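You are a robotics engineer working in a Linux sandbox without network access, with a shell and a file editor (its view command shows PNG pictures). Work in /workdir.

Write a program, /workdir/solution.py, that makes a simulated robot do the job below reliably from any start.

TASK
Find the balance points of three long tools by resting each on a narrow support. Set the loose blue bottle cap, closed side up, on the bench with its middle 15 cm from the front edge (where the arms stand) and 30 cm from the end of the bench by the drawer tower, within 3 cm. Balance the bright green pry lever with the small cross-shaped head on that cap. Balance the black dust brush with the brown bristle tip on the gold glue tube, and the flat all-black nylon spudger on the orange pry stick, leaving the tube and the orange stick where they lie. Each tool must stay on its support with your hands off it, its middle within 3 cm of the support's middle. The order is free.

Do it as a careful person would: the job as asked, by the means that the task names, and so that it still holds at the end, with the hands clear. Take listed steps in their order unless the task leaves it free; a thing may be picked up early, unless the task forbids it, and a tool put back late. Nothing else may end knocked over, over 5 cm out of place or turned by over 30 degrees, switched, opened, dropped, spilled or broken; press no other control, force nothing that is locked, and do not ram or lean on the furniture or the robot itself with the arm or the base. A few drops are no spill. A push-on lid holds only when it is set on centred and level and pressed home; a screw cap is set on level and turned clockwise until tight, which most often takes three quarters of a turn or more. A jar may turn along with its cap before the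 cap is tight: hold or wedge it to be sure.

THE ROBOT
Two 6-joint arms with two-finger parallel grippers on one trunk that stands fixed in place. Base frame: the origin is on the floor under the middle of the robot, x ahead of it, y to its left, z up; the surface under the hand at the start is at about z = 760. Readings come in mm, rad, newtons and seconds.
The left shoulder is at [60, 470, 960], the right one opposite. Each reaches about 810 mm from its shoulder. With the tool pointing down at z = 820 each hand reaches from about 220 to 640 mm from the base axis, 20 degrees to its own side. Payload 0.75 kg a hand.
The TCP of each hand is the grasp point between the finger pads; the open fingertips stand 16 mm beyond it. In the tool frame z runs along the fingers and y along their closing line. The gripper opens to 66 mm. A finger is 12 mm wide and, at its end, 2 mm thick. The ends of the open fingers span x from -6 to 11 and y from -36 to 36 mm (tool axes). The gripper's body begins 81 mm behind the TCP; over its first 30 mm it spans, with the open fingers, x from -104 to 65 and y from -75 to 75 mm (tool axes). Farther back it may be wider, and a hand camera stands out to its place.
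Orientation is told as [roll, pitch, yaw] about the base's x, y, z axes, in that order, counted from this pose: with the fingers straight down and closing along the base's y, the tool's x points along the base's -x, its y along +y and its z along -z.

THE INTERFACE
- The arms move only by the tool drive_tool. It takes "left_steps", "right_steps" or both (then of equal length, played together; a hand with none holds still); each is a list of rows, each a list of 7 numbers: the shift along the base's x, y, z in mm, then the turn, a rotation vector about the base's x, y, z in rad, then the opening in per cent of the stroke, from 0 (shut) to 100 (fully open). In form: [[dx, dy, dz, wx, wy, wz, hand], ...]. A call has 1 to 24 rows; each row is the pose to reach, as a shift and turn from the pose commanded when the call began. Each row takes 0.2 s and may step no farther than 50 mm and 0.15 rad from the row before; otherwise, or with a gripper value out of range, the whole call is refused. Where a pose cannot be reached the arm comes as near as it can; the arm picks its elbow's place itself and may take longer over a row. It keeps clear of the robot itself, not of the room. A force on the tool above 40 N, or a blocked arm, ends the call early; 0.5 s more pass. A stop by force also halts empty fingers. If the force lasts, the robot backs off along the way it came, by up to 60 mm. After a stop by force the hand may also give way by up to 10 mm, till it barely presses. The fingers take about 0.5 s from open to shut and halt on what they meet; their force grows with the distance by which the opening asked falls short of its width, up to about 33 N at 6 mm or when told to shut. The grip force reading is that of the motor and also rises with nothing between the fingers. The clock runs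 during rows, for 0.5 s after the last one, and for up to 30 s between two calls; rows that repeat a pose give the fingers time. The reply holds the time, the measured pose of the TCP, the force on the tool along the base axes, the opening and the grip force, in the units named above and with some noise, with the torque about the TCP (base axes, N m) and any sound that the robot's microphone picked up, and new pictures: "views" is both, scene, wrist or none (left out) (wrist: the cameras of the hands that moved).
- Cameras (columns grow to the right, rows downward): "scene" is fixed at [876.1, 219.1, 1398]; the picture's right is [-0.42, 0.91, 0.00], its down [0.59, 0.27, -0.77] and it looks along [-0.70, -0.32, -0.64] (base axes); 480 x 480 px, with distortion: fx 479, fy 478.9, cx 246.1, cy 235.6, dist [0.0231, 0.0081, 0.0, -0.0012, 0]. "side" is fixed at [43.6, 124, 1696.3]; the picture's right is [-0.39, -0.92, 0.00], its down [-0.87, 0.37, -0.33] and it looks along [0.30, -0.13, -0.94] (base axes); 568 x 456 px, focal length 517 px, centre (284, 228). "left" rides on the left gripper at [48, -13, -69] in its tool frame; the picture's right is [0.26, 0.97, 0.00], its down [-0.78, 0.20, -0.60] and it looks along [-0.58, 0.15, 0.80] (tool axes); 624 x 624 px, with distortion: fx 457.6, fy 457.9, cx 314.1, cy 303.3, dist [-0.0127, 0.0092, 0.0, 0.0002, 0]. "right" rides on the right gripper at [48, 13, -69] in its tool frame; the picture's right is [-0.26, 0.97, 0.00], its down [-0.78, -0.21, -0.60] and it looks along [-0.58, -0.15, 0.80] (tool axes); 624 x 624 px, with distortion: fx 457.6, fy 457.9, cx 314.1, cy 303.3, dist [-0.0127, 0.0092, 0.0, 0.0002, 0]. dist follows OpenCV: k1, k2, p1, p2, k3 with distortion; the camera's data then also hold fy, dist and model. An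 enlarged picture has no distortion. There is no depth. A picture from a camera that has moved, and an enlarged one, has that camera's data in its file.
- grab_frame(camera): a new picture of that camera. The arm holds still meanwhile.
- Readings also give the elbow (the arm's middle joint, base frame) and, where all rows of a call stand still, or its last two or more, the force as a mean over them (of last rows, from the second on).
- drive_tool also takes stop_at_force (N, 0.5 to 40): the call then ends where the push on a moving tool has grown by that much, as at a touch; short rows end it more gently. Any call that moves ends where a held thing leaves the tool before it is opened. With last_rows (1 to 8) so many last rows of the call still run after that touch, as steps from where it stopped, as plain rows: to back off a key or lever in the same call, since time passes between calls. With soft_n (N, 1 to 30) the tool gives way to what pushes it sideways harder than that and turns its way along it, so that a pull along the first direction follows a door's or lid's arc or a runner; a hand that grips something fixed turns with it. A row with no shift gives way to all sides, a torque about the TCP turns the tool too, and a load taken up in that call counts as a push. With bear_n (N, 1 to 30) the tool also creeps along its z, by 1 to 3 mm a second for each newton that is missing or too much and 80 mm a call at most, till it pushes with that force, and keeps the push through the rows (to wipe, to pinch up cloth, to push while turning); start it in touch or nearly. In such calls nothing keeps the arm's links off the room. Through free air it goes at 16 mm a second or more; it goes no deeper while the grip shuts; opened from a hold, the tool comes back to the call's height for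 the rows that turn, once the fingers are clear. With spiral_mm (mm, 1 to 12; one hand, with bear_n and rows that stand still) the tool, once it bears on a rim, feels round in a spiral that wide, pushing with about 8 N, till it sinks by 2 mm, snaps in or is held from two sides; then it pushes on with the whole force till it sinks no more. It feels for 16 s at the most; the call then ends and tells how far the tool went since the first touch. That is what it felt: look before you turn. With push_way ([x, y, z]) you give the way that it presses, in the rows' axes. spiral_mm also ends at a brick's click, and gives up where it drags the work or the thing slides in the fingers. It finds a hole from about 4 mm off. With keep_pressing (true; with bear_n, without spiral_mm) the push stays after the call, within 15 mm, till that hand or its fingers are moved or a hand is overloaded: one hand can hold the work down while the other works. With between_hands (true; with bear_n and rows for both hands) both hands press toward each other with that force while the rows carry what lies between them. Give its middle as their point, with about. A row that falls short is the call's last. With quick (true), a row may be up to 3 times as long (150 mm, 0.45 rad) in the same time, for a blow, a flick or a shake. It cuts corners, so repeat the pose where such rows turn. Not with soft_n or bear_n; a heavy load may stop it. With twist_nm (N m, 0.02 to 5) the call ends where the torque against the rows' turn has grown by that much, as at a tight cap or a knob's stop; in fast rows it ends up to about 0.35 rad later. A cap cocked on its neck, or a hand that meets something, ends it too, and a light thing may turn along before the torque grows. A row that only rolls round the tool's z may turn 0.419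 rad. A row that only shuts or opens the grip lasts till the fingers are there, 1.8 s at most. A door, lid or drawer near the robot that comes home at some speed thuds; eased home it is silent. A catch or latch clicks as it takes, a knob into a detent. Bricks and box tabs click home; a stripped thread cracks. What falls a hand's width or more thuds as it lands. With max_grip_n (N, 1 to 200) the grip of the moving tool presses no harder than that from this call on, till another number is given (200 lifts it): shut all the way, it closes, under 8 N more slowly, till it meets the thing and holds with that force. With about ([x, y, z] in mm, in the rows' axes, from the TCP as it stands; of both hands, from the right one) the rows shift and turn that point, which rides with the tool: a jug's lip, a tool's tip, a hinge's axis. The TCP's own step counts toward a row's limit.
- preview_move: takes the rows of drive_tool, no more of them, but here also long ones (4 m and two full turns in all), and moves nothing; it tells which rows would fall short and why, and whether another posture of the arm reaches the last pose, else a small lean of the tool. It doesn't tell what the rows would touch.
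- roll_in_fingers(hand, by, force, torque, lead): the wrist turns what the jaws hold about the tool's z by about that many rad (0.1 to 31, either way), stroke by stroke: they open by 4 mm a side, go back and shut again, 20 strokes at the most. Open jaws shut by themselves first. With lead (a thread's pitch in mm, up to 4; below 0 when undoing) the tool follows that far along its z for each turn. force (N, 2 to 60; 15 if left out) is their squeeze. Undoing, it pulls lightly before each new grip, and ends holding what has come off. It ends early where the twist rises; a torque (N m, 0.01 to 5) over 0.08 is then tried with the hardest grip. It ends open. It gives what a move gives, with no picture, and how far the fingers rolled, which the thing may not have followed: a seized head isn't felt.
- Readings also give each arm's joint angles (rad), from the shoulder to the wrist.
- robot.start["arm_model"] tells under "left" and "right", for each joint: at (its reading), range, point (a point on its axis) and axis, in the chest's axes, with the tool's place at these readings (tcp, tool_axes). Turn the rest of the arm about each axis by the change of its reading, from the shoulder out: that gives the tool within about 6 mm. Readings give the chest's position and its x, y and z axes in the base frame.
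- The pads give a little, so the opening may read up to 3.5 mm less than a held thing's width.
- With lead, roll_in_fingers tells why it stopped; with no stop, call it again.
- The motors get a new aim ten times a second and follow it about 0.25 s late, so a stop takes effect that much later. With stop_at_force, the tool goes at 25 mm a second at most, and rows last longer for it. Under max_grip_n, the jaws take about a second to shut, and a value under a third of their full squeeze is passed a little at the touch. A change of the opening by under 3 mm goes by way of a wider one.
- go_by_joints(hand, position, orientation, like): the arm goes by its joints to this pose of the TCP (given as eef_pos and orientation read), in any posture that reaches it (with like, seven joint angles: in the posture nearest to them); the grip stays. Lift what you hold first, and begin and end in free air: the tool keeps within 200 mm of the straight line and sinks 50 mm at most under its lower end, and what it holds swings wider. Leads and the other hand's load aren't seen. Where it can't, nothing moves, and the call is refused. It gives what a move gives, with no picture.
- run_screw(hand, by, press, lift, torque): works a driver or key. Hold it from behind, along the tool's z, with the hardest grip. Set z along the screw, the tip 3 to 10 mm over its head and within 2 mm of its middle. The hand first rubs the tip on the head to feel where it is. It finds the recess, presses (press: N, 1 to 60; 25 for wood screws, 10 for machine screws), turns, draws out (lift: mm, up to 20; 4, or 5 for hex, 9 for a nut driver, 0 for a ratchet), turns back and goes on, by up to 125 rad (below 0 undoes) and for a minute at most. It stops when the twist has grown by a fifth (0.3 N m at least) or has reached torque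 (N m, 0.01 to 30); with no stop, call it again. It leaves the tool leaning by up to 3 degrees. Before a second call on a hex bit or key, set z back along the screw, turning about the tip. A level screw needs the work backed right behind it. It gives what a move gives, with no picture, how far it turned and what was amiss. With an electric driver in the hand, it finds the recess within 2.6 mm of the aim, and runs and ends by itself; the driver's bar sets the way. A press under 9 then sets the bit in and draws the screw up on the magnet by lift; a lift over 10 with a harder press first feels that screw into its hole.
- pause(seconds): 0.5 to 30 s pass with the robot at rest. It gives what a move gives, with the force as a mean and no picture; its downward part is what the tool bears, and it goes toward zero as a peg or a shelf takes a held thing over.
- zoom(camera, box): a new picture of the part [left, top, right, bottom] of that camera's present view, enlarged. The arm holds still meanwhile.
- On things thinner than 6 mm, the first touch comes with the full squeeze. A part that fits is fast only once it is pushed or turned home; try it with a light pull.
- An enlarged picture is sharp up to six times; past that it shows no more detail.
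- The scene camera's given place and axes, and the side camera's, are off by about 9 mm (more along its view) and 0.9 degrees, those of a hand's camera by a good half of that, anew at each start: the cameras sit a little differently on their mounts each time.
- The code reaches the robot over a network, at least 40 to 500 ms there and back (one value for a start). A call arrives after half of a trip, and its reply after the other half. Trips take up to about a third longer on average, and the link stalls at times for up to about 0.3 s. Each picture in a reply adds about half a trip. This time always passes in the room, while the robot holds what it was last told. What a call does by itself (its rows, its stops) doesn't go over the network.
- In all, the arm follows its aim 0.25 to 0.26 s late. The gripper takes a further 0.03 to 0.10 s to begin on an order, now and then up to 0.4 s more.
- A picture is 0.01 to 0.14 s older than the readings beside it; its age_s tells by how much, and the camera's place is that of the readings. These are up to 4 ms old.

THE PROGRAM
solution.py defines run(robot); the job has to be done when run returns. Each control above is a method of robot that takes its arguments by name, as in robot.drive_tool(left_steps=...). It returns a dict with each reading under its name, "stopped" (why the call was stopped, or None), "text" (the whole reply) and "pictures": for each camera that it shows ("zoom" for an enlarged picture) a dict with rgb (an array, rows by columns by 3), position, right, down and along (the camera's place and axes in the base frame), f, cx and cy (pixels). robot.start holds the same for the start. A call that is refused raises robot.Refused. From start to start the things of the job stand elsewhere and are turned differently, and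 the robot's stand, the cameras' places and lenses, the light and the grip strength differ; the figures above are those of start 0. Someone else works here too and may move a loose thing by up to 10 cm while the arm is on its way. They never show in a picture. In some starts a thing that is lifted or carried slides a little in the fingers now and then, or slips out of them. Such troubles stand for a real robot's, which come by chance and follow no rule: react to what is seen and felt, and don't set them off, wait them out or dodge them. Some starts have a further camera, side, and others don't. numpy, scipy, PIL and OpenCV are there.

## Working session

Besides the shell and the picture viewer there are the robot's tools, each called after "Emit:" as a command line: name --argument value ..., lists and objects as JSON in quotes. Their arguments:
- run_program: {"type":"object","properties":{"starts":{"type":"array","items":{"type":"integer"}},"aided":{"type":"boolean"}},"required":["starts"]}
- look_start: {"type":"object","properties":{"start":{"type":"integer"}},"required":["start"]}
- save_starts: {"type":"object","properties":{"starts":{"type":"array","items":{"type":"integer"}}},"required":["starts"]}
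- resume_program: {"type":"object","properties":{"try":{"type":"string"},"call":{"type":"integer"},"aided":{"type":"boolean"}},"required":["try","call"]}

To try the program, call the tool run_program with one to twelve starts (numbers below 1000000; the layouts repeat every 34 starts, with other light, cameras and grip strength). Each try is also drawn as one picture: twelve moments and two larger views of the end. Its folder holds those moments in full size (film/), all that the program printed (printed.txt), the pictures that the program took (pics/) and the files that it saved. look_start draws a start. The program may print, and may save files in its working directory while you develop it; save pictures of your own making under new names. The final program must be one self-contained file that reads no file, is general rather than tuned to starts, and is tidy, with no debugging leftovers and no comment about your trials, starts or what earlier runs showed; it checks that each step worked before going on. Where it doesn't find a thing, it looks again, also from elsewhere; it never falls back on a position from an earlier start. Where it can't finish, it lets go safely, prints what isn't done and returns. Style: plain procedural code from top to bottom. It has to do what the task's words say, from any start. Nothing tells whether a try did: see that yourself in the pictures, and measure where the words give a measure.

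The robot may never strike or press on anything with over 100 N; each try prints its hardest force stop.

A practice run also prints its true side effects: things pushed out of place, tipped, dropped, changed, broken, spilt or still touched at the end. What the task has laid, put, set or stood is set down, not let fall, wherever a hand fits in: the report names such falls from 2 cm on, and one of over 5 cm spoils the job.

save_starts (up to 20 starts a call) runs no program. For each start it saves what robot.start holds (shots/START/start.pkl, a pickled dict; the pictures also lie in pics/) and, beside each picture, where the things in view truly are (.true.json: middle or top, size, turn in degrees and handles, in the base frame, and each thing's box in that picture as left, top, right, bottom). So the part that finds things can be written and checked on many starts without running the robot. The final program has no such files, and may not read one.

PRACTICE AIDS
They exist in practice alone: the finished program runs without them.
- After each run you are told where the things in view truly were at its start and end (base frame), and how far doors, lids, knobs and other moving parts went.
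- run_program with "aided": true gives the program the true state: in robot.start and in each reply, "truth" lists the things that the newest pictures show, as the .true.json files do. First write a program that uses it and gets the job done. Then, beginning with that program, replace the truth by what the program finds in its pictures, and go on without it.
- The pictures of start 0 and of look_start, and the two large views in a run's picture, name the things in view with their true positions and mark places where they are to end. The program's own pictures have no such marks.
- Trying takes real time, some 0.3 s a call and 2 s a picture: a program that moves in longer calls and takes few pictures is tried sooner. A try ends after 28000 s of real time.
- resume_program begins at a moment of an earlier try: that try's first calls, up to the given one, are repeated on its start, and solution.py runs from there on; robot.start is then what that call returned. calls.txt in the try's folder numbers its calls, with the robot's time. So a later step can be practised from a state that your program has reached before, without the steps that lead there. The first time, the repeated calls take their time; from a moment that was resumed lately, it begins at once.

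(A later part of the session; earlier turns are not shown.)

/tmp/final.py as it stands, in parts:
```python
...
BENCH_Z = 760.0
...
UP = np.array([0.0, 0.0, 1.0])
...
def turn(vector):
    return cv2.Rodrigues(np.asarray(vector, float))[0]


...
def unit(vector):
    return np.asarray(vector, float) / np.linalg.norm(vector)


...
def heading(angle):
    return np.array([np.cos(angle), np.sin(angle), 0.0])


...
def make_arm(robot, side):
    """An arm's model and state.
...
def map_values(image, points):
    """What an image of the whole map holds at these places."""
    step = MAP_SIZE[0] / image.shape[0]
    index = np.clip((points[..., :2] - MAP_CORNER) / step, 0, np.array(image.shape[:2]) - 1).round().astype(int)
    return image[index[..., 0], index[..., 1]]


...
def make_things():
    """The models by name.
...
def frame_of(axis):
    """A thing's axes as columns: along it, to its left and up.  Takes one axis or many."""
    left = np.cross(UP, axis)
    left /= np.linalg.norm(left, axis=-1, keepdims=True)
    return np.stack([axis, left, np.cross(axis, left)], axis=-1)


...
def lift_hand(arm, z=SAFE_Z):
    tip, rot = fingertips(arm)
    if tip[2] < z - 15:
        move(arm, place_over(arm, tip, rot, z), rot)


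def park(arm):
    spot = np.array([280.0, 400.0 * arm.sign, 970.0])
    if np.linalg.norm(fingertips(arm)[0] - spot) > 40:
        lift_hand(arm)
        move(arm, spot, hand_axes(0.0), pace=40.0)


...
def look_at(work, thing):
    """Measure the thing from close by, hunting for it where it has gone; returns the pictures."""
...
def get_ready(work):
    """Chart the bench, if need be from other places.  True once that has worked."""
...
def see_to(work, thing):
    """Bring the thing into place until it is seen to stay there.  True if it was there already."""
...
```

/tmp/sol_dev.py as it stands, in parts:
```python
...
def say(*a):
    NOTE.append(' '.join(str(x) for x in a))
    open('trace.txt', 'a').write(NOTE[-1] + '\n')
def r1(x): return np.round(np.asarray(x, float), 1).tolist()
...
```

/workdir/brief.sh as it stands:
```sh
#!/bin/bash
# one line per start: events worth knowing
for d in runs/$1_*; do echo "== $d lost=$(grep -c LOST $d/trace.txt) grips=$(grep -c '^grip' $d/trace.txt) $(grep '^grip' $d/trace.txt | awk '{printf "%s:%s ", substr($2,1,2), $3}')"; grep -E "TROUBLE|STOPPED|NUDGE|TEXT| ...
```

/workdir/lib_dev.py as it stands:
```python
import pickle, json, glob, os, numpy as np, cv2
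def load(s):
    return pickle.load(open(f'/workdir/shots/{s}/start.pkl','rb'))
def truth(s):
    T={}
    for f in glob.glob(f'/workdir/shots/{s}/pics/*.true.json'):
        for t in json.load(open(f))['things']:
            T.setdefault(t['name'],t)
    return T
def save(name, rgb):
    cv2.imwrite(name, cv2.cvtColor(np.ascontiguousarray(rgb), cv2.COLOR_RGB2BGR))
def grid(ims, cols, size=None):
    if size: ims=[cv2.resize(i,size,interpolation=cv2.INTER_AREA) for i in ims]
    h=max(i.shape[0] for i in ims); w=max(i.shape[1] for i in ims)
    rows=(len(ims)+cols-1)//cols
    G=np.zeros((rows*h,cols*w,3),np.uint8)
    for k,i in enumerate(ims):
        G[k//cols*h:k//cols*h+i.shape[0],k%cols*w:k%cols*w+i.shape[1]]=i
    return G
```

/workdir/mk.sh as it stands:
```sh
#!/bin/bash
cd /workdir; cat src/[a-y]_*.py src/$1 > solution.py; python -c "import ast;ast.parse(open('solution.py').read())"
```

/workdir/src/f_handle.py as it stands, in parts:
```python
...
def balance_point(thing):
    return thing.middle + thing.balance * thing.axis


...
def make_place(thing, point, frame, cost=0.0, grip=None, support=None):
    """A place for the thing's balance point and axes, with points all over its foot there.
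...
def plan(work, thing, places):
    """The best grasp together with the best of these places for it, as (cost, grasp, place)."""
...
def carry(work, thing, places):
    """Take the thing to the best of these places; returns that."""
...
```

Emit:
run_program --starts '[334,319,318,331,335,312,336,321]'

```text
start 334: the program ran to its end; ended at 414 s after 140 calls; force stops 0; side effects: none; picture: runs/027_start334/film.png
truly, at the start (base frame, mm): bottle cap middle [520.0, -160.0, 768.0], turned -90.0 degrees; repair bench top [460.0, 360.0, 760.0], turned -90.0 degrees; pry lever middle [483.0, -314.0, 762.0], turned -90.0 degrees; dust brush middle [364.0, 26.0, 764.0], turned -90.0 degrees; glue tube middle [441.0, -43.0, 769.0], turned 0.0 degrees; nylon spudger middle [379.0, 95.0, 762.0], turned -90.0 degrees; pry stick middle [331.0, 176.0, 761.0], turned -61.0 degrees; glue cap middle [441.0, -2.0, 769.0], turned 0.0 degrees; screw dish middle [565.0, 125.0, 767.0], turned -90.0 degrees; charger switch middle [614.0, -166.0, 783.0], turned to -12.0 degrees (shut -12.0, open 12.0); water bottle middle [626.0, -389.0, 844.0], turned 70.0 degrees; screen cloth middle [619.0, -277.0, 763.0], its own corners [[546.0, -218.0, 763.0], [561.0, -345.0, 765.0], [689.0, -335.0, 763.0], [673.0, -208.0, 763.0]], 100% lying open; temperature dial middle [663.0, 22.0, 790.0], turned to 0.0 degrees (shut 0.0, open 120.0); warming plate switch middle [672.0, -15.0, 791.0], turned to -12.0 degrees (shut -12.0, open 12.0); battery charger middle [690.0, -140.0, 787.0], turned -93.0 degrees; battery clip middle [722.0, -142.0, 813.0], turned to -0.0 degrees (shut 0.0, open 100.0)
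truly, at the end (base frame, mm): bottle cap middle [412.0, -151.0, 768.0], turned -90.0 degrees; repair bench top [460.0, 360.0, 760.0], turned -90.0 degrees; pry lever middle [416.0, -152.0, 778.0], turned -88.0 degrees; dust brush middle [434.0, -57.0, 773.0], turned -119.0 degrees; glue tube middle [441.0, -42.0, 769.0], turned 0.0 degrees; nylon spudger middle [327.0, 183.0, 765.0], turned -151.0 degrees; pry stick middle [331.0, 176.0, 761.0], turned -61.0 degrees; water bottle middle [626.0, -389.0, 844.0], turned 70.0 degrees; screen cloth middle [619.0, -277.0, 763.0], its own corners [[546.0, -218.0, 763.0], [561.0, -345.0, 765.0], [689.0, -335.0, 763.0], [673.0, -208.0, 763.0]], 100% lying open
truly, parts that move: charger switch turns from -12 (shut) to 12 (open) degrees: -12 at the start, -12 to -12 on the way, -12 at the end; temperature dial turns from 0 (shut) to 120 (open) degrees: 0 at the start, 0 to 0 on the way, 0 at the end; warming plate switch turns from -12 (shut) to 12 (open) degrees: -12 at the start, -12 to -12 on the way, -12 at the end; battery clip turns from 0 (shut) to 100 (open) degrees: -0 at the start, -0 to -0 on the way, -0 at the end; start key slides from 0 (shut) to 2 (open) mm: -0 at the start, -0 to -0 on the way, -0 at the end; bath lid turns from 0 (shut) to 100 (open) degrees: -0 at the start, -0 to -0 on the way, -0 at the end

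start 319: the program ran to its end; ended at 406 s after 148 calls; force stops 0; side effects: none; picture: runs/027_start319/film.png
truly, at the start (base frame, mm): bottle cap middle [470.0, -210.0, 768.0], turned -90.0 degrees; repair bench top [410.0, 310.0, 760.0], turned -90.0 degrees; pry lever middle [435.0, -253.0, 762.0], turned -90.0 degrees; dust brush middle [356.0, 78.0, 764.0], turned -90.0 degrees; glue tube middle [391.0, -93.0, 769.0], turned 0.0 degrees; nylon spudger middle [281.0, 212.0, 762.0], turned -90.0 degrees; pry stick middle [446.0, 184.0, 761.0], turned -143.0 degrees; screw dish middle [515.0, 75.0, 767.0], turned -90.0 degrees; glue cap middle [391.0, -52.0, 769.0], turned 0.0 degrees; charger switch middle [564.0, -216.0, 783.0], turned to -12.0 degrees (shut -12.0, open 12.0); temperature dial middle [613.0, -28.0, 790.0], turned to 0.0 degrees (shut 0.0, open 120.0); warming plate switch middle [622.0, -65.0, 791.0], turned to -12.0 degrees (shut -12.0, open 12.0); battery charger middle [640.0, -190.0, 787.0], turned -93.0 degrees; battery clip middle [672.0, -192.0, 813.0], turned to -0.0 degrees (shut 0.0, open 100.0); screen cloth middle [569.0, -327.0, 763.0], its own corners [[496.0, -268.0, 763.0], [511.0, -395.0, 765.0], [639.0, -385.0, 763.0], [623.0, -258.0, 763.0]], 100% lying open; warming plate middle [730.0, -10.0, 795.0], turned -88.0 degrees
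truly, at the end (base frame, mm): bottle cap middle [360.0, -201.0, 768.0], turned -93.0 degrees; pry lever middle [365.0, -201.0, 778.0], turned -84.0 degrees; dust brush middle [386.0, -109.0, 773.0], turned -119.0 degrees; glue tube middle [391.0, -93.0, 769.0], turned 0.0 degrees; nylon spudger middle [443.0, 178.0, 765.0], turned -28.0 degrees; pry stick middle [446.0, 184.0, 761.0], turned -143.0 degrees; water bottle middle [561.0, -454.0, 844.0], turned 146.0 degrees; screen cloth middle [569.0, -327.0, 763.0], its own corners [[496.0, -268.0, 763.0], [511.0, -395.0, 765.0], [639.0, -385.0, 763.0], [623.0, -258.0, 763.0]], 100% lying open; charger switch middle [564.0, -216.0, 783.0], turned to -12.0 degrees (shut -12.0, open 12.0); glue cap middle [391.0, -52.0, 769.0], turned 0.0 degrees
truly, parts that move: charger switch turns from -12 (shut) to 12 (open) degrees: -12 at the start, -12 to -12 on the way, -12 at the end; temperature dial turns from 0 (shut) to 120 (open) degrees: 0 at the start, 0 to 0 on the way, 0 at the end; warming plate switch turns from -12 (shut) to 12 (open) degrees: -12 at the start, -12 to -12 on the way, -12 at the end; battery clip turns from 0 (shut) to 100 (open) degrees: -0 at the start, -0 to -0 on the way, -0 at the end; bath lid turns from 0 (shut) to 100 (open) degrees: -0 at the start, -0 to -0 on the way, -0 at the end; wallet flap turns from 178 (shut) to 0 (open) degrees: 0 at the start, 0 to 0 on the way, 0 at the end; start key slides from 0 (shut) to 2 (open) mm: -0 at the start, -0 to -0 on the way, -0 at the end

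start 318: the program ran to its end; ended at 365 s after 123 calls; force stops 0; side effects: none; picture: runs/027_start318/film.png
truly, at the start (base frame, mm): bottle cap middle [470.0, -210.0, 768.0], turned -90.0 degrees; repair bench top [410.0, 310.0, 760.0], turned -90.0 degrees; pry lever middle [332.0, -333.0, 762.0], turned -90.0 degrees; dust brush middle [324.0, 1.0, 764.0], turned -90.0 degrees; glue tube middle [391.0, -93.0, 769.0], turned 0.0 degrees; nylon spudger middle [349.0, 37.0, 762.0], turned -90.0 degrees; pry stick middle [271.0, 211.0, 761.0], turned -126.0 degrees; water bottle middle [551.0, -452.0, 844.0], turned -137.0 degrees; charger switch middle [564.0, -216.0, 783.0], turned to -12.0 degrees (shut -12.0, open 12.0); screen cloth middle [569.0, -327.0, 763.0], its own corners [[496.0, -268.0, 763.0], [511.0, -395.0, 765.0], [639.0, -385.0, 763.0], [623.0, -258.0, 763.0]], 100% lying open; glue cap middle [391.0, -52.0, 769.0], turned 0.0 degrees; screw dish middle [515.0, 75.0, 767.0], turned -90.0 degrees; battery charger middle [640.0, -190.0, 787.0], turned -93.0 degrees; battery clip middle [672.0, -192.0, 813.0], turned to -0.0 degrees (shut 0.0, open 100.0); temperature dial middle [613.0, -28.0, 790.0], turned to 0.0 degrees (shut 0.0, open 120.0); warming plate switch middle [622.0, -65.0, 791.0], turned to -12.0 degrees (shut -12.0, open 12.0)
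truly, at the end (base frame, mm): bottle cap middle [364.0, -193.0, 768.0], turned -45.0 degrees; repair bench top [410.0, 310.0, 760.0], turned -90.0 degrees; pry lever middle [364.0, -196.0, 778.0], turned -153.0 degrees; dust brush middle [386.0, -111.0, 772.0], turned -108.0 degrees; glue tube middle [391.0, -93.0, 769.0], turned 0.0 degrees; nylon spudger middle [268.0, 208.0, 765.0], turned -35.0 degrees; pry stick middle [271.0, 211.0, 761.0], turned -126.0 degrees; water bottle middle [551.0, -452.0, 844.0], turned -137.0 degrees; screen cloth middle [569.0, -327.0, 763.0], its own corners [[496.0, -268.0, 763.0], [511.0, -395.0, 765.0], [639.0, -385.0, 763.0], [623.0, -258.0, 763.0]], 100% lying open; charger switch middle [564.0, -216.0, 783.0], turned to -12.0 degrees (shut -12.0, open 12.0); glue cap middle [391.0, -52.0, 769.0], turned 0.0 degrees
truly, parts that move: charger switch turns from -12 (shut) to 12 (open) degrees: -12 at the start, -12 to -12 on the way, -12 at the end; battery clip turns from 0 (shut) to 100 (open) degrees: -0 at the start, -0 to -0 on the way, -0 at the end; temperature dial turns from 0 (shut) to 120 (open) degrees: 0 at the start, 0 to 0 on the way, 0 at the end; warming plate switch turns from -12 (shut) to 12 (open) degrees: -12 at the start, -12 to -12 on the way, -12 at the end; start key slides from 0 (shut) to 2 (open) mm: -0 at the start, -0 to -0 on the way, -0 at the end

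start 331: the program ran to its end; ended at 374 s after 127 calls; force stops 0; side effects: none; picture: runs/027_start331/film.png
truly, at the start (base frame, mm): bottle cap middle [520.0, -160.0, 768.0], turned -90.0 degrees; repair bench top [460.0, 360.0, 760.0], turned -90.0 degrees; pry lever middle [425.0, -270.0, 762.0], turned -90.0 degrees; dust brush middle [325.0, -58.0, 764.0], turned -90.0 degrees; glue tube middle [441.0, -43.0, 769.0], turned 0.0 degrees; nylon spudger middle [408.0, 125.0, 762.0], turned -90.0 degrees; pry stick middle [407.0, 258.0, 761.0], turned -114.0 degrees; glue cap middle [441.0, -2.0, 769.0], turned 0.0 degrees; screw dish middle [565.0, 125.0, 767.0], turned -90.0 degrees; charger switch middle [614.0, -166.0, 783.0], turned to -12.0 degrees (shut -12.0, open 12.0); water bottle middle [568.0, -409.0, 844.0], turned -139.0 degrees; temperature dial middle [663.0, 22.0, 790.0], turned to 0.0 degrees (shut 0.0, open 120.0); screen cloth middle [619.0, -277.0, 763.0], its own corners [[546.0, -218.0, 763.0], [561.0, -345.0, 765.0], [689.0, -335.0, 763.0], [673.0, -208.0, 763.0]], 100% lying open; warming plate switch middle [672.0, -15.0, 791.0], turned to -12.0 degrees (shut -12.0, open 12.0)
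truly, at the end (base frame, mm): bottle cap middle [408.0, -157.0, 768.0], turned -90.0 degrees; repair bench top [460.0, 360.0, 760.0], turned -90.0 degrees; pry lever middle [412.0, -156.0, 778.0], turned -88.0 degrees; dust brush middle [437.0, -55.0, 773.0], turned 65.0 degrees; glue tube middle [442.0, -42.0, 769.0], turned 0.0 degrees; nylon spudger middle [402.0, 252.0, 765.0], turned -23.0 degrees; pry stick middle [407.0, 258.0, 761.0], turned -114.0 degrees; water bottle middle [568.0, -409.0, 844.0], turned -139.0 degrees; screen cloth middle [619.0, -277.0, 763.0], its own corners [[546.0, -218.0, 763.0], [561.0, -345.0, 765.0], [689.0, -335.0, 763.0], [673.0, -208.0, 763.0]], 100% lying open
truly, parts that move: charger switch turns from -12 (shut) to 12 (open) degrees: -12 at the start, -12 to -12 on the way, -12 at the end; temperature dial turns from 0 (shut) to 120 (open) degrees: 0 at the start, 0 to 0 on the way, 0 at the end; warming plate switch turns from -12 (shut) to 12 (open) degrees: -12 at the start, -12 to -12 on the way, -12 at the end; battery clip turns from 0 (shut) to 100 (open) degrees: -0 at the start, -0 to -0 on the way, -0 at the end; wallet flap turns from 178 (shut) to 0 (open) degrees: 0 at the start, 0 to 0 on the way, 0 at the end; start key slides from 0 (shut) to 2 (open) mm: -0 at the start, -0 to -0 on the way, -0 at the end; bath lid turns from 0 (shut) to 100 (open) degrees: -0 at the start, -0 to -0 on the way, -0 at the end

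start 335: the program ran to its end; ended at 349 s after 127 calls; force stops 0; side effects: none; picture: runs/027_start335/film.png
truly, at the start (base frame, mm): bottle cap middle [470.0, -210.0, 768.0], turned -90.0 degrees; repair bench top [410.0, 310.0, 760.0], turned -90.0 degrees; pry lever middle [376.0, -319.0, 762.0], turned -90.0 degrees; dust brush middle [305.0, 32.0, 764.0], turned -90.0 degrees; glue tube middle [391.0, -93.0, 769.0], turned 0.0 degrees; nylon spudger middle [269.0, 54.0, 762.0], turned -90.0 degrees; pry stick middle [377.0, 250.0, 761.0], turned -28.0 degrees; water bottle middle [528.0, -452.0, 844.0], turned 17.0 degrees; charger switch middle [564.0, -216.0, 783.0], turned to -12.0 degrees (shut -12.0, open 12.0); screen cloth middle [569.0, -327.0, 763.0], its own corners [[496.0, -268.0, 763.0], [511.0, -395.0, 765.0], [639.0, -385.0, 763.0], [623.0, -258.0, 763.0]], 100% lying open; glue cap middle [391.0, -52.0, 769.0], turned 0.0 degrees; screw dish middle [515.0, 75.0, 767.0], turned -90.0 degrees; battery charger middle [640.0, -190.0, 787.0], turned -93.0 degrees; battery clip middle [672.0, -192.0, 813.0], turned to -0.0 degrees (shut 0.0, open 100.0); warming plate switch middle [622.0, -65.0, 791.0], turned to -12.0 degrees (shut -12.0, open 12.0); temperature dial middle [613.0, -28.0, 790.0], turned to 0.0 degrees (shut 0.0, open 120.0)
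truly, at the end (base frame, mm): bottle cap middle [360.0, -200.0, 768.0], turned -92.0 degrees; repair bench top [410.0, 310.0, 760.0], turned -90.0 degrees; pry lever middle [366.0, -200.0, 778.0], turned -89.0 degrees; dust brush middle [387.0, -108.0, 773.0], turned -119.0 degrees; glue tube middle [391.0, -93.0, 769.0], turned 0.0 degrees; nylon spudger middle [373.0, 252.0, 765.0], turned -119.0 degrees; pry stick middle [377.0, 250.0, 761.0], turned -28.0 degrees; water bottle middle [528.0, -452.0, 844.0], turned 17.0 degrees; screen cloth middle [569.0, -327.0, 763.0], its own corners [[496.0, -268.0, 763.0], [511.0, -395.0, 765.0], [639.0, -385.0, 763.0], [623.0, -258.0, 763.0]], 100% lying open; charger switch middle [564.0, -216.0, 783.0], turned to -12.0 degrees (shut -12.0, open 12.0); glue cap middle [391.0, -52.0, 769.0], turned 0.0 degrees
truly, parts that move: charger switch turns from -12 (shut) to 12 (open) degrees: -12 at the start, -12 to -12 on the way, -12 at the end; battery clip turns from 0 (shut) to 100 (open) degrees: -0 at the start, -0 to -0 on the way, -0 at the end; warming plate switch turns from -12 (shut) to 12 (open) degrees: -12 at the start, -12 to -12 on the way, -12 at the end; temperature dial turns from 0 (shut) to 120 (open) degrees: 0 at the start, 0 to 0 on the way, 0 at the end; wallet flap turns from 178 (shut) to 0 (open) degrees: 0 at the start, 0 to 0 on the way, 0 at the end; start key slides from 0 (shut) to 2 (open) mm: -0 at the start, -0 to -0 on the way, -0 at the end; bath lid turns from 0 (shut) to 100 (open) degrees: -0 at the start, -0 to -0 on the way, -0 at the end

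start 312: the program ran to its end; ended at 385 s after 129 calls; force stops 0; side effects: none; picture: runs/027_start312/film.png
truly, at the start (base frame, mm): bottle cap middle [520.0, -160.0, 768.0], turned -90.0 degrees; pry lever middle [406.0, -305.0, 762.0], turned -90.0 degrees; dust brush middle [426.0, 69.0, 764.0], turned -90.0 degrees; glue tube middle [441.0, -43.0, 769.0], turned 0.0 degrees; nylon spudger middle [361.0, 108.0, 762.0], turned -90.0 degrees; pry stick middle [300.0, 207.0, 761.0], turned 122.0 degrees; glue cap middle [441.0, -2.0, 769.0], turned 0.0 degrees; charger switch middle [614.0, -166.0, 783.0], turned to -12.0 degrees (shut -12.0, open 12.0); water bottle middle [604.0, -408.0, 844.0], turned 4.0 degrees; screen cloth middle [619.0, -277.0, 763.0], its own corners [[546.0, -218.0, 763.0], [561.0, -345.0, 765.0], [689.0, -335.0, 763.0], [673.0, -208.0, 763.0]], 100% lying open; screw dish middle [565.0, 125.0, 767.0], turned -90.0 degrees; battery charger middle [690.0, -140.0, 787.0], turned -93.0 degrees; battery clip middle [722.0, -142.0, 813.0], turned to -0.0 degrees (shut 0.0, open 100.0); warming plate switch middle [672.0, -15.0, 791.0], turned to -12.0 degrees (shut -12.0, open 12.0); temperature dial middle [663.0, 22.0, 790.0], turned to 0.0 degrees (shut 0.0, open 120.0)
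truly, at the end (base frame, mm): bottle cap middle [411.0, -148.0, 768.0], turned -29.0 degrees; repair bench top [460.0, 360.0, 760.0], turned -90.0 degrees; pry lever middle [417.0, -147.0, 778.0], turned -83.0 degrees; dust brush middle [445.0, -59.0, 773.0], turned -66.0 degrees; glue tube middle [441.0, -43.0, 769.0], turned 0.0 degrees; nylon spudger middle [296.0, 212.0, 765.0], turned -148.0 degrees; pry stick middle [300.0, 207.0, 761.0], turned 122.0 degrees; water bottle middle [604.0, -408.0, 844.0], turned 4.0 degrees; screen cloth middle [619.0, -277.0, 763.0], its own corners [[546.0, -218.0, 763.0], [561.0, -345.0, 765.0], [689.0, -335.0, 763.0], [673.0, -208.0, 763.0]], 100% lying open
truly, parts that move: charger switch turns from -12 (shut) to 12 (open) degrees: -12 at the start, -12 to -12 on the way, -12 at the end; battery clip turns from 0 (shut) to 100 (open) degrees: -0 at the start, -0 to -0 on the way, -0 at the end; warming plate switch turns from -12 (shut) to 12 (open) degrees: -12 at the start, -12 to -12 on the way, -12 at the end; temperature dial turns from 0 (shut) to 120 (open) degrees: 0 at the start, 0 to 0 on the way, 0 at the end; start key slides from 0 (shut) to 2 (open) mm: -0 at the start, -0 to -0 on the way, -0 at the end

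start 336: the program ran to its end; ended at 357 s after 123 calls; force stops 0; side effects: none; picture: runs/027_start336/film.png
truly, at the start (base frame, mm): bottle cap middle [520.0, -260.0, 768.0], turned -90.0 degrees; repair bench top [460.0, 260.0, 760.0], turned -90.0 degrees; pry lever middle [439.0, -445.0, 762.0], turned -90.0 degrees; dust brush middle [325.0, -6.0, 764.0], turned -90.0 degrees; glue tube middle [441.0, -143.0, 769.0], turned 0.0 degrees; nylon spudger middle [422.0, 52.0, 762.0], turned -90.0 degrees; pry stick middle [398.0, 183.0, 761.0], turned 110.0 degrees; glue cap middle [441.0, -102.0, 769.0], turned 0.0 degrees; screw dish middle [565.0, 25.0, 767.0], turned -90.0 degrees; water bottle middle [580.0, -507.0, 844.0], turned -23.0 degrees; charger switch middle [614.0, -266.0, 783.0], turned to -12.0 degrees (shut -12.0, open 12.0); screen cloth middle [619.0, -377.0, 763.0], its own corners [[546.0, -318.0, 763.0], [561.0, -445.0, 765.0], [688.0, -435.0, 763.0], [673.0, -308.0, 763.0]], 100% lying open; temperature dial middle [663.0, -78.0, 790.0], turned to 0.0 degrees (shut 0.0, open 120.0); warming plate switch middle [672.0, -115.0, 791.0], turned to -12.0 degrees (shut -12.0, open 12.0); battery charger middle [690.0, -240.0, 787.0], turned -93.0 degrees; battery clip middle [722.0, -242.0, 813.0], turned to -0.0 degrees (shut 0.0, open 100.0)
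truly, at the end (base frame, mm): bottle cap middle [410.0, -245.0, 768.0], turned -90.0 degrees; repair bench top [460.0, 260.0, 760.0], turned -90.0 degrees; pry lever middle [413.0, -245.0, 778.0], turned -84.0 degrees; dust brush middle [435.0, -156.0, 773.0], turned -120.0 degrees; glue tube middle [441.0, -142.0, 769.0], turned 0.0 degrees; nylon spudger middle [396.0, 189.0, 765.0], turned -160.0 degrees; pry stick middle [398.0, 183.0, 761.0], turned 110.0 degrees; water bottle middle [580.0, -507.0, 844.0], turned -23.0 degrees; glue cap middle [442.0, -101.0, 769.0], turned 0.0 degrees; screen cloth middle [619.0, -377.0, 763.0], its own corners [[546.0, -318.0, 763.0], [561.0, -445.0, 765.0], [688.0, -435.0, 763.0], [673.0, -308.0, 763.0]], 100% lying open; charger switch middle [614.0, -266.0, 783.0], turned to -12.0 degrees (shut -12.0, open 12.0)
truly, parts that move: charger switch turns from -12 (shut) to 12 (open) degrees: -12 at the start, -12 to -12 on the way, -12 at the end; temperature dial turns from 0 (shut) to 120 (open) degrees: 0 at the start, 0 to 0 on the way, 0 at the end; warming plate switch turns from -12 (shut) to 12 (open) degrees: -12 at the start, -12 to -12 on the way, -12 at the end; battery clip turns from 0 (shut) to 100 (open) degrees: -0 at the start, -0 to -0 on the way, -0 at the end; wallet flap turns from 178 (shut) to 0 (open) degrees: 0 at the start, 0 to 0 on the way, 0 at the end; minus contact pin slides from 0 (shut) to 1 (open) mm: -0 at the start, -0 to -0 on the way, -0 at the end; plus contact pin slides from 0 (shut) to 1 (open) mm: -0 at the start, -0 to -0 on the way, -0 at the end; start key slides from 0 (shut) to 2 (open) mm: -0 at the start, -0 to -0 on the way, -0 at the end

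start 321: the program ran to its end; ended at 367 s after 127 calls; force stops 0; side effects: none; picture: runs/027_start321/film.png
truly, at the start (base frame, mm): bottle cap middle [520.0, -160.0, 768.0], turned -90.0 degrees; repair bench top [460.0, 360.0, 760.0], turned -90.0 degrees; pry lever middle [386.0, -362.0, 762.0], turned -90.0 degrees; dust brush middle [399.0, 46.0, 764.0], turned -90.0 degrees; glue tube middle [441.0, -43.0, 769.0], turned 0.0 degrees; nylon spudger middle [339.0, 110.0, 762.0], turned -90.0 degrees; pry stick middle [423.0, 175.0, 761.0], turned -78.0 degrees; glue cap middle [441.0, -2.0, 769.0], turned 0.0 degrees; charger switch middle [614.0, -166.0, 783.0], turned to -12.0 degrees (shut -12.0, open 12.0); water bottle middle [579.0, -403.0, 844.0], turned -129.0 degrees; screw dish middle [565.0, 125.0, 767.0], turned -90.0 degrees; screen cloth middle [619.0, -277.0, 763.0], its own corners [[546.0, -218.0, 763.0], [561.0, -345.0, 765.0], [689.0, -335.0, 763.0], [673.0, -208.0, 763.0]], 100% lying open; battery charger middle [690.0, -140.0, 787.0], turned -93.0 degrees; battery clip middle [722.0, -142.0, 813.0], turned to -0.0 degrees (shut 0.0, open 100.0); temperature dial middle [663.0, 22.0, 790.0], turned to 0.0 degrees (shut 0.0, open 120.0); warming plate switch middle [672.0, -15.0, 791.0], turned to -12.0 degrees (shut -12.0, open 12.0)
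truly, at the end (base frame, mm): bottle cap middle [412.0, -149.0, 768.0], turned -15.0 degrees; repair bench top [460.0, 360.0, 760.0], turned -90.0 degrees; pry lever middle [417.0, -150.0, 778.0], turned -111.0 degrees; dust brush middle [434.0, -58.0, 772.0], turned -114.0 degrees; glue tube middle [441.0, -43.0, 769.0], turned 0.0 degrees; nylon spudger middle [422.0, 180.0, 765.0], turned -168.0 degrees; pry stick middle [423.0, 175.0, 761.0], turned -78.0 degrees; water bottle middle [579.0, -403.0, 844.0], turned -129.0 degrees; screen cloth middle [619.0, -277.0, 763.0], its own corners [[546.0, -218.0, 763.0], [561.0, -345.0, 765.0], [689.0, -335.0, 763.0], [673.0, -208.0, 763.0]], 100% lying open
truly, parts that move: charger switch turns from -12 (shut) to 12 (open) degrees: -12 at the start, -12 to -12 on the way, -12 at the end; battery clip turns from 0 (shut) to 100 (open) degrees: -0 at the start, -0 to -0 on the way, -0 at the end; temperature dial turns from 0 (shut) to 120 (open) degrees: 0 at the start, 0 to 0 on the way, 0 at the end; warming plate switch turns from -12 (shut) to 12 (open) degrees: -12 at the start, -12 to -12 on the way, -12 at the end; wallet flap turns from 178 (shut) to 0 (open) degrees: 0 at the start, 0 to 0 on the way, 0 at the end; start key slides from 0 (shut) to 2 (open) mm: -0 at the start, -0 to -0 on the way, -0 at the end; bath lid turns from 0 (shut) to 100 (open) degrees: -0 at the start, -0 to -0 on the way, -0 at the end
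```

```bash
cd /workdir; ./brief.sh 027 | grep -v "stops so far" | cut -c1-200; for s in 334 319; do echo; grep -v "^ see\|^  still\|^TEXT\|^rough" runs/027_start$s/trace.txt | cut -c1-135 | sed -n '2,60p' | grep -v "^close \(tube\|stick\)" | head -42; done
```

```text
== runs/027_start312 lost=0 grips=5 br:5.9 br:7.0 sp:6.1 ca:31.1 le:6.2 
brush apart 19.7 lift 9.2 tilt -2.6 gap -12.0;spudger apart 7.9 lift 3.6 tilt 0.0 gap -4.9;lever apart 11.9 lift 15.7 tilt -1.0 gap -15.5;
== runs/027_start318 lost=0 grips=5 br:6.5 br:6.8 sp:6.2 ca:31.0 le:6.0 
brush apart 21.8 lift 9.1 tilt 2.7 gap -11.9;spudger apart 6.7 lift 3.3 tilt -0.2 gap -4.7;lever apart 10.7 lift 15.8 tilt -0.3 gap -14.7;
== runs/027_start319 lost=0 grips=6 br:6.1 br:6.6 sp:6.1 ca:30.8 le:5.8 le:6.1 
brush apart 18.9 lift 10.0 tilt -1.3 gap -11.8;spudger apart 6.1 lift 2.9 tilt -0.8 gap -4.3;lever apart 11.3 lift 15.9 tilt -0.7 gap -15.3;
== runs/027_start321 lost=0 grips=5 br:5.9 br:6.7 sp:6.1 ca:31.1 le:6.3 
brush apart 20.3 lift 9.5 tilt 0.5 gap -11.3;spudger apart 8.3 lift 3.7 tilt 0.6 gap -4.5;lever apart 11.2 lift 15.6 tilt -1.1 gap -15.1;
== runs/027_start331 lost=0 grips=5 br:6.3 br:6.6 sp:5.6 ca:31.0 le:5.9 
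brush apart 17.8 lift 11.1 tilt -1.7 gap -11.2;spudger apart 7.8 lift 3.5 tilt -0.1 gap -5.2;lever apart 11.3 lift 16.0 tilt -0.9 gap -15.6;
== runs/027_start334 lost=0 grips=6 br:5.8 br:6.4 sp:5.6 ca:31.0 le:5.8 le:6.3 
brush apart 19.2 lift 10.3 tilt -1.0 gap -11.2;spudger apart 8.6 lift 3.5 tilt -0.4 gap -4.4;lever apart 11.1 lift 15.8 tilt -0.8 gap -15.5;
== runs/027_start335 lost=0 grips=5 br:6.6 br:6.6 sp:6.2 ca:30.8 le:6.2 
brush apart 18.9 lift 10.2 tilt -1.6 gap -11.0;spudger apart 6.4 lift 3.5 tilt -0.1 gap -4.2;lever apart 11.2 lift 15.6 tilt -0.8 gap -15.4;
== runs/027_start336 lost=0 grips=5 br:6.5 br:6.5 sp:5.5 ca:31.0 le:6.2 
brush apart 18.3 lift 10.2 tilt -1.5 gap -11.8;spudger apart 7.7 lift 3.3 tilt 0.0 gap -4.9;lever apart 10.5 lift 15.7 tilt -0.9 gap -15.9;

close brush 0.33 ([365.2, 26.9, 5.4], -0.0, 'tilt', 0.2)
balanced? brush apart 101.7 lift 0.0 tilt 0.0 gap 16.7
plan brush 1.80 right [345.1, 27.1, 760.7] [-0.   -0.15  0.  ] hold [-23.2, 0.0, 0.6] end [446.4, -57.1, 773.0] [ 0.47 -0.15  0.32]
plan brush 0.60 right [338.1, 27.1, 760.0] [-0.  0.  0.] hold [-30.0, 0.0, -3.6] end [386.4, -117.1, 763.6] [-0.5 -0.   0.2]
grip brush 5.8 [338.4, 26.8, 760.7]
release brush off [0.4, 0.3, 1.4] slope 0.6 hand [-0.5  -0.01  0.2 ]
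close brush 0.35 ([384.3, -116.9, 4.7], -28.7, 'tilt', -0.1)
balanced? brush apart 97.8 lift 0.0 tilt 0.0 gap 35.6
plan brush 1.00 right [406.5, -129.2, 760.7] [-0.5   0.15  0.  ] hold [23.2, -0.0, 0.6] end [439.8, -57.1, 773.0] [-0.49  0.15  0.32]
grip brush 6.4 [407.3, -128.3, 761.8]
release brush off [-1.5, -0.6, -0.6] slope -0.3 hand [-0.49  0.15  0.31]
close brush 0.40 ([436.1, -55.6, 13.6], -28.2, 'tilt', -1.2)
balanced? brush apart 19.1 lift 10.0 tilt -1.2 gap -11.4
close spudger 0.33 ([381.7, 95.8, 2.7], 0.3, 'tilt', -0.4)
balanced? spudger apart 94.1 lift 0.0 tilt 0.0 gap 55.6
plan spudger 0.24 left [364.0, 95.9, 760.0] [0. 0. 0.] hold [-23.0, 0.0, -2.0] end [333.0, 176.3, 765.0] [-1.07  0.    0.  ]
plan spudger 0.24 left [364.0, 95.9, 760.0] [0. 0. 0.] hold [-23.0, 0.0, -2.0] end [333.0, 176.3, 765.0] [-1.07  0.    0.  ]
grip spudger 5.6 [363.5, 96.2, 760.4]
release spudger off [-1.8, -0.2, -1.3] slope -0.6 hand [-1.07  0.01 -0.  ]
close spudger 0.56 ([329.2, 183.1, 5.4], -60.9, 'tilt', -0.1)
balanced? spudger apart 8.8 lift 3.4 tilt -0.1 gap -4.7
close cap 0.41 ([522.0, -158.7, 8.0], 151.7, 'tilt', 0.0)
plan cap 0.87 right [522.0, -158.7, 765.0] [ 0.   -0.42  0.  ] hold [-1.2, 0.0, -2.7] end [413.0, -150.0, 768.0] [-0.   -0.42  0.  ]
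plan cap 0.87 right [522.0, -158.7, 765.0] [ 0.   -0.42  0.  ] hold [-1.2, 0.0, -2.7] end [413.0, -150.0, 768.0] [-0.   -0.42  0.  ]
grip cap 31.0 [525.2, -159.5, 766.1]
release cap off [0.7, -0.1, 0.5] slope 0.0 hand [-0.   -0.43  0.  ]
close cap 0.40 ([413.6, -149.7, 8.0], 112.7, 'tilt', 0.0)
close lever 0.47 ([484.8, -312.7, 2.3], -0.1, 'tilt', -0.6)
close cap 0.40 ([414.0, -150.1, 8.0], 152.0, 'tilt', 0.0)
balanced? lever apart 177.4 lift 0.0 tilt 0.0 gap 114.7
plan lever 1.78 right [503.7, -312.7, 762.6] [-0.   -0.55  0.  ] hold [19.7, -0.0, -11.9] end [414.0, -150.1, 778.5] [-0.49 -0.55 -0.  
plan lever 0.97 right [480.7, -312.7, 762.0] [-0.   -0.42  0.  ] hold [-0.2, 0.0, -0.4] end [414.0, -210.1, 762.5] [-0.   -0.42  0.  ]
grip lever 5.8 [482.3, -312.2, 763.4]
release lever off [1.5, 0.3, 0.6] slope 0.3 hand [-0.   -0.43  0.01]
close lever 0.46 ([418.6, -209.9, 2.4], -0.3, 'tilt', -1.0)
close cap 0.39 ([413.8, -150.0, 8.0], 122.6, 'tilt', 0.0)
balanced? lever apart 60.3 lift 0.0 tilt 0.0 gap 33.8
plan lever 0.48 right [444.5, -210.1, 760.7] [-0.01 -0.15  0.  ] hold [29.4, 0.0, -6.2] end [413.8, -150.0, 778.5] [ 0.05 -0.15  0.  ]
grip lever 6.3 [444.9, -209.3, 762.3]
release lever off [0.1, -0.7, -0.3] slope 0.1 hand [ 0.04 -0.15  0.  ]
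close lever 0.54 ([418.0, -150.3, 18.3], 2.1, 'tilt', -1.0)
close cap 0.16 ([413.9, -149.9, 8.0], 115.9, 'tilt', 0.0)

close brush 0.35 ([358.7, 77.0, 4.9], -0.1, 'tilt', 0.0)
balanced? brush apart 173.4 lift 0.0 tilt 0.0 gap 120.3
plan brush 2.99 right [339.2, 77.4, 762.3] [-0.  -0.3  0.1] hold [-22.4, 0.0, 5.5] end [398.8, -110.2, 773.0] [ 0.48 -0.3   0.32]
plan brush 0.77 left [362.2, 77.4, 760.0] [-0.  0.  0.] hold [0.0, 0.0, -3.6] end [308.8, 9.8, 763.6] [0.5 0.  0.2]
grip brush 6.1 [363.7, 75.7, 761.3]
release brush off [-0.8, -1.1, 1.3] slope 0.1 hand [ 0.5  -0.01  0.2 ]
close brush 0.37 ([306.5, 5.8, 4.3], 28.8, 'tilt', -0.7)
balanced? brush apart 132.2 lift 0.0 tilt 0.0 gap 62.1
plan brush 1.44 right [328.7, 17.8, 760.0] [0.51 0.   0.  ] hold [23.0, 0.0, -3.6] end [392.1, -110.1, 773.0] [-0.49 -0.    0.32]
grip brush 6.6 [329.8, 18.6, 761.7]
release brush off [0.3, 0.8, -0.1] slope 0.1 hand [-0.5  -0.01  0.31]
close brush 0.42 ([389.2, -110.3, 13.6], -28.0, 'tilt', -1.3)
balanced? brush apart 19.7 lift 10.0 tilt -1.3 gap -11.9
close spudger 0.72 ([285.0, 212.0, 3.1], 0.1, 'tilt', -0.3)
balanced? spudger apart 167.2 lift 0.0 tilt 0.0 gap 52.4
plan spudger 0.66 left [313.6, 212.2, 760.0] [0. 0. 0.] hold [23.0, -0.0, -2.0] end [450.4, 184.1, 765.0] [1.07 0.   0.  ]
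plan spudger 0.66 left [313.6, 212.2, 760.0] [0. 0. 0.] hold [23.0, -0.0, -2.0] end [450.4, 184.1, 765.0] [1.07 0.   0.  ]
grip spudger 6.1 [315.6, 209.8, 761.4]
release spudger off [-0.1, -0.8, -1.0] slope -0.0 hand [ 1.08 -0.   -0.  ]
close spudger 0.66 ([448.3, 179.5, 5.1], 61.6, 'tilt', -0.7)
balanced? spudger apart 6.2 lift 3.1 tilt -0.7 gap -4.3
close cap 0.41 ([474.7, -212.6, 8.0], 156.3, 'tilt', 0.0)
plan cap 0.87 right [474.7, -212.6, 765.0] [ 0.3  -0.42  0.  ] hold [-1.2, 0.0, -2.7] end [364.0, -204.0, 768.0] [ 0.26 -0.42  0.  ]
plan cap 0.87 right [474.7, -212.6, 765.0] [ 0.3  -0.42  0.  ] hold [-1.2, 0.0, -2.7] end [364.0, -204.0, 768.0] [ 0.26 -0.42  0.  ]
grip cap 30.8 [474.6, -213.2, 764.6]
release cap off [0.4, 0.8, -0.0] slope 0.1 hand [ 0.26 -0.42  0.01]
close cap 0.41 ([364.2, -203.2, 8.0], 155.0, 'tilt', 0.0)
close lever 0.50 ([438.9, -256.0, 2.2], 0.2, 'tilt', -1.0)
close cap 0.42 ([364.0, -203.3, 8.0], 28.6, 'tilt', 0.0)
balanced? lever apart 91.7 lift 0.0 tilt 0.0 gap 43.0
plan lever 2.65 right [457.9, -255.9, 762.6] [ 0.   -0.55  0.  ] hold [19.7, -0.0, -11.9] end [364.0, -203.3, 778.5] [ 0.5  -0.55  0.  
plan lever 1.24 right [434.9, -256.0, 762.6] [ 0.   -0.55  0.  ] hold [0.1, 0.0, 0.1] end [334.0, -263.3, 762.5] [-0.   -0.55  0.  ]
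grip lever 5.8 [437.8, -256.3, 764.6]
release lever off [-0.6, -0.5, 0.5] slope -0.2 hand [-0.01 -0.56  0.01]
close lever 0.52 ([337.3, -264.1, 2.1], -0.7, 'tilt', -0.9)
close cap 0.40 ([364.2, -203.1, 8.0], 156.5, 'tilt', 0.0)
balanced? lever apart 66.9 lift 0.0 tilt 0.0 gap 47.6
plan lever 0.03 right [363.2, -264.4, 760.0] [-0.01  0.    0.  ] hold [30.0, 0.0, -2.5] end [364.2, -203.1, 778.5] [0.11 0.   0.  ]
grip lever 6.1 [364.6, -262.8, 761.6]
release lever off [0.1, -0.8, -0.7] slope -0.1 hand [ 0.11 -0.   -0.  ]
close lever 0.56 ([368.4, -203.7, 18.0], 5.9, 'tilt', -1.4)
close cap 0.33 ([364.1, -203.2, 8.0], -1.6, 'tilt', 0.0)
```

```bash
cd /workdir; python - <<'E'
from devlib import *
print(list(truth(20).items())[:1]); import json,glob
f=glob.glob('shots/20/**/*.true.json',recursive=True)[0]; print(open(f).read()[:300])
E
cat > src/z_bottle.py <<'E'


BOTTLE = []
def run(robot):
    import traceback
    class Spy:
        start = robot.start
        Refused = robot.Refused
        def drive_tool(self, **k):
            r = robot.drive_tool(**k)
            if r['stopped']: say('STOPPED', r['time_s'], r['stopped'][:200])
            t = r.get('truth') or []
            if isinstance(t, dict): t = t.get('things', list(t.values()))
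            for o in t:
                if isinstance(o, dict) and o.get('name') == 'water bottle' and not BOTTLE: BOTTLE.append(np.array(o.get('centre', o.get('middle'))))
            return r
    robot2 = Spy()
    work = SimpleNamespace(arms=[make_arm(robot2, "left"), make_arm(robot2, "right")], things=make_things(), troubles=(RuntimeError, ValueError, cv2.error, robot.Refused))
    try:
        get_ready(work)
        rng = np.random.default_rng(int(abs(sum(robot.start['left_eef_pos'])) * 10))
        see_to(work, work.things['cap'])
        thing = work.things['lever']
        look_at(work, thing)
        old = thing.middle.copy(), thing.axis.copy()
        for _ in range(3000):
            d = rng.uniform(20, 100) * heading(rng.uniform(0, 6.3))
            axis = turn(rng.uniform(-0.5, 0.5) * UP) @ unit(thing.axis * [1, 1, 0])
            place = make_place(thing, np.r_[(balance_point(thing) + d)[:2], BENCH_Z + thing.rest], frame_of(axis))
            far = np.linalg.norm((place.point - BOTTLE[0])[:2])
            if 95 < far < 112 and map_values(work.leeway, place.foot).min() > 5 and plan(work, thing, [place])[0] < 6:
                say('FAULT move', r1(d), 'to', r1(place.point), 'bottle', r1(BOTTLE[0]))
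                carry(work, thing, [place]); lift_hand(work.arms[1]); thing.middle, thing.axis = old
                break
        say('RESULT', see_to(work, thing), thing.done)
        for arm in work.arms: park(arm)
    except Exception:
        traceback.print_exc()
E
./mk.sh z_bottle.py
```

```text
[('bottle cap', {'name': 'bottle cap', 'centre': [520.0, -160.0, 768.0], 'size': [32.0, 32.0, 16.0], 'yaw': -90.0, 'tilt': 0, 'foot_top_z': [760.0, 776.0], 'box': [326, 145, 343, 163]})]
{"time_s": 0.0, "things": [{"name": "bottle cap", "centre": [520.0, -160.0, 768.0], "size": [32.0, 32.0, 16.0], "yaw": -90.0, "tilt": 0, "foot_top_z": [760.0, 776.0], "box": [326, 145, 343, 163]}, {"name": "repair bench", "top": [460.0, 360.0, 760.0], "size": [1580.0, 360.0], "yaw": -90.0}, {"name":
```

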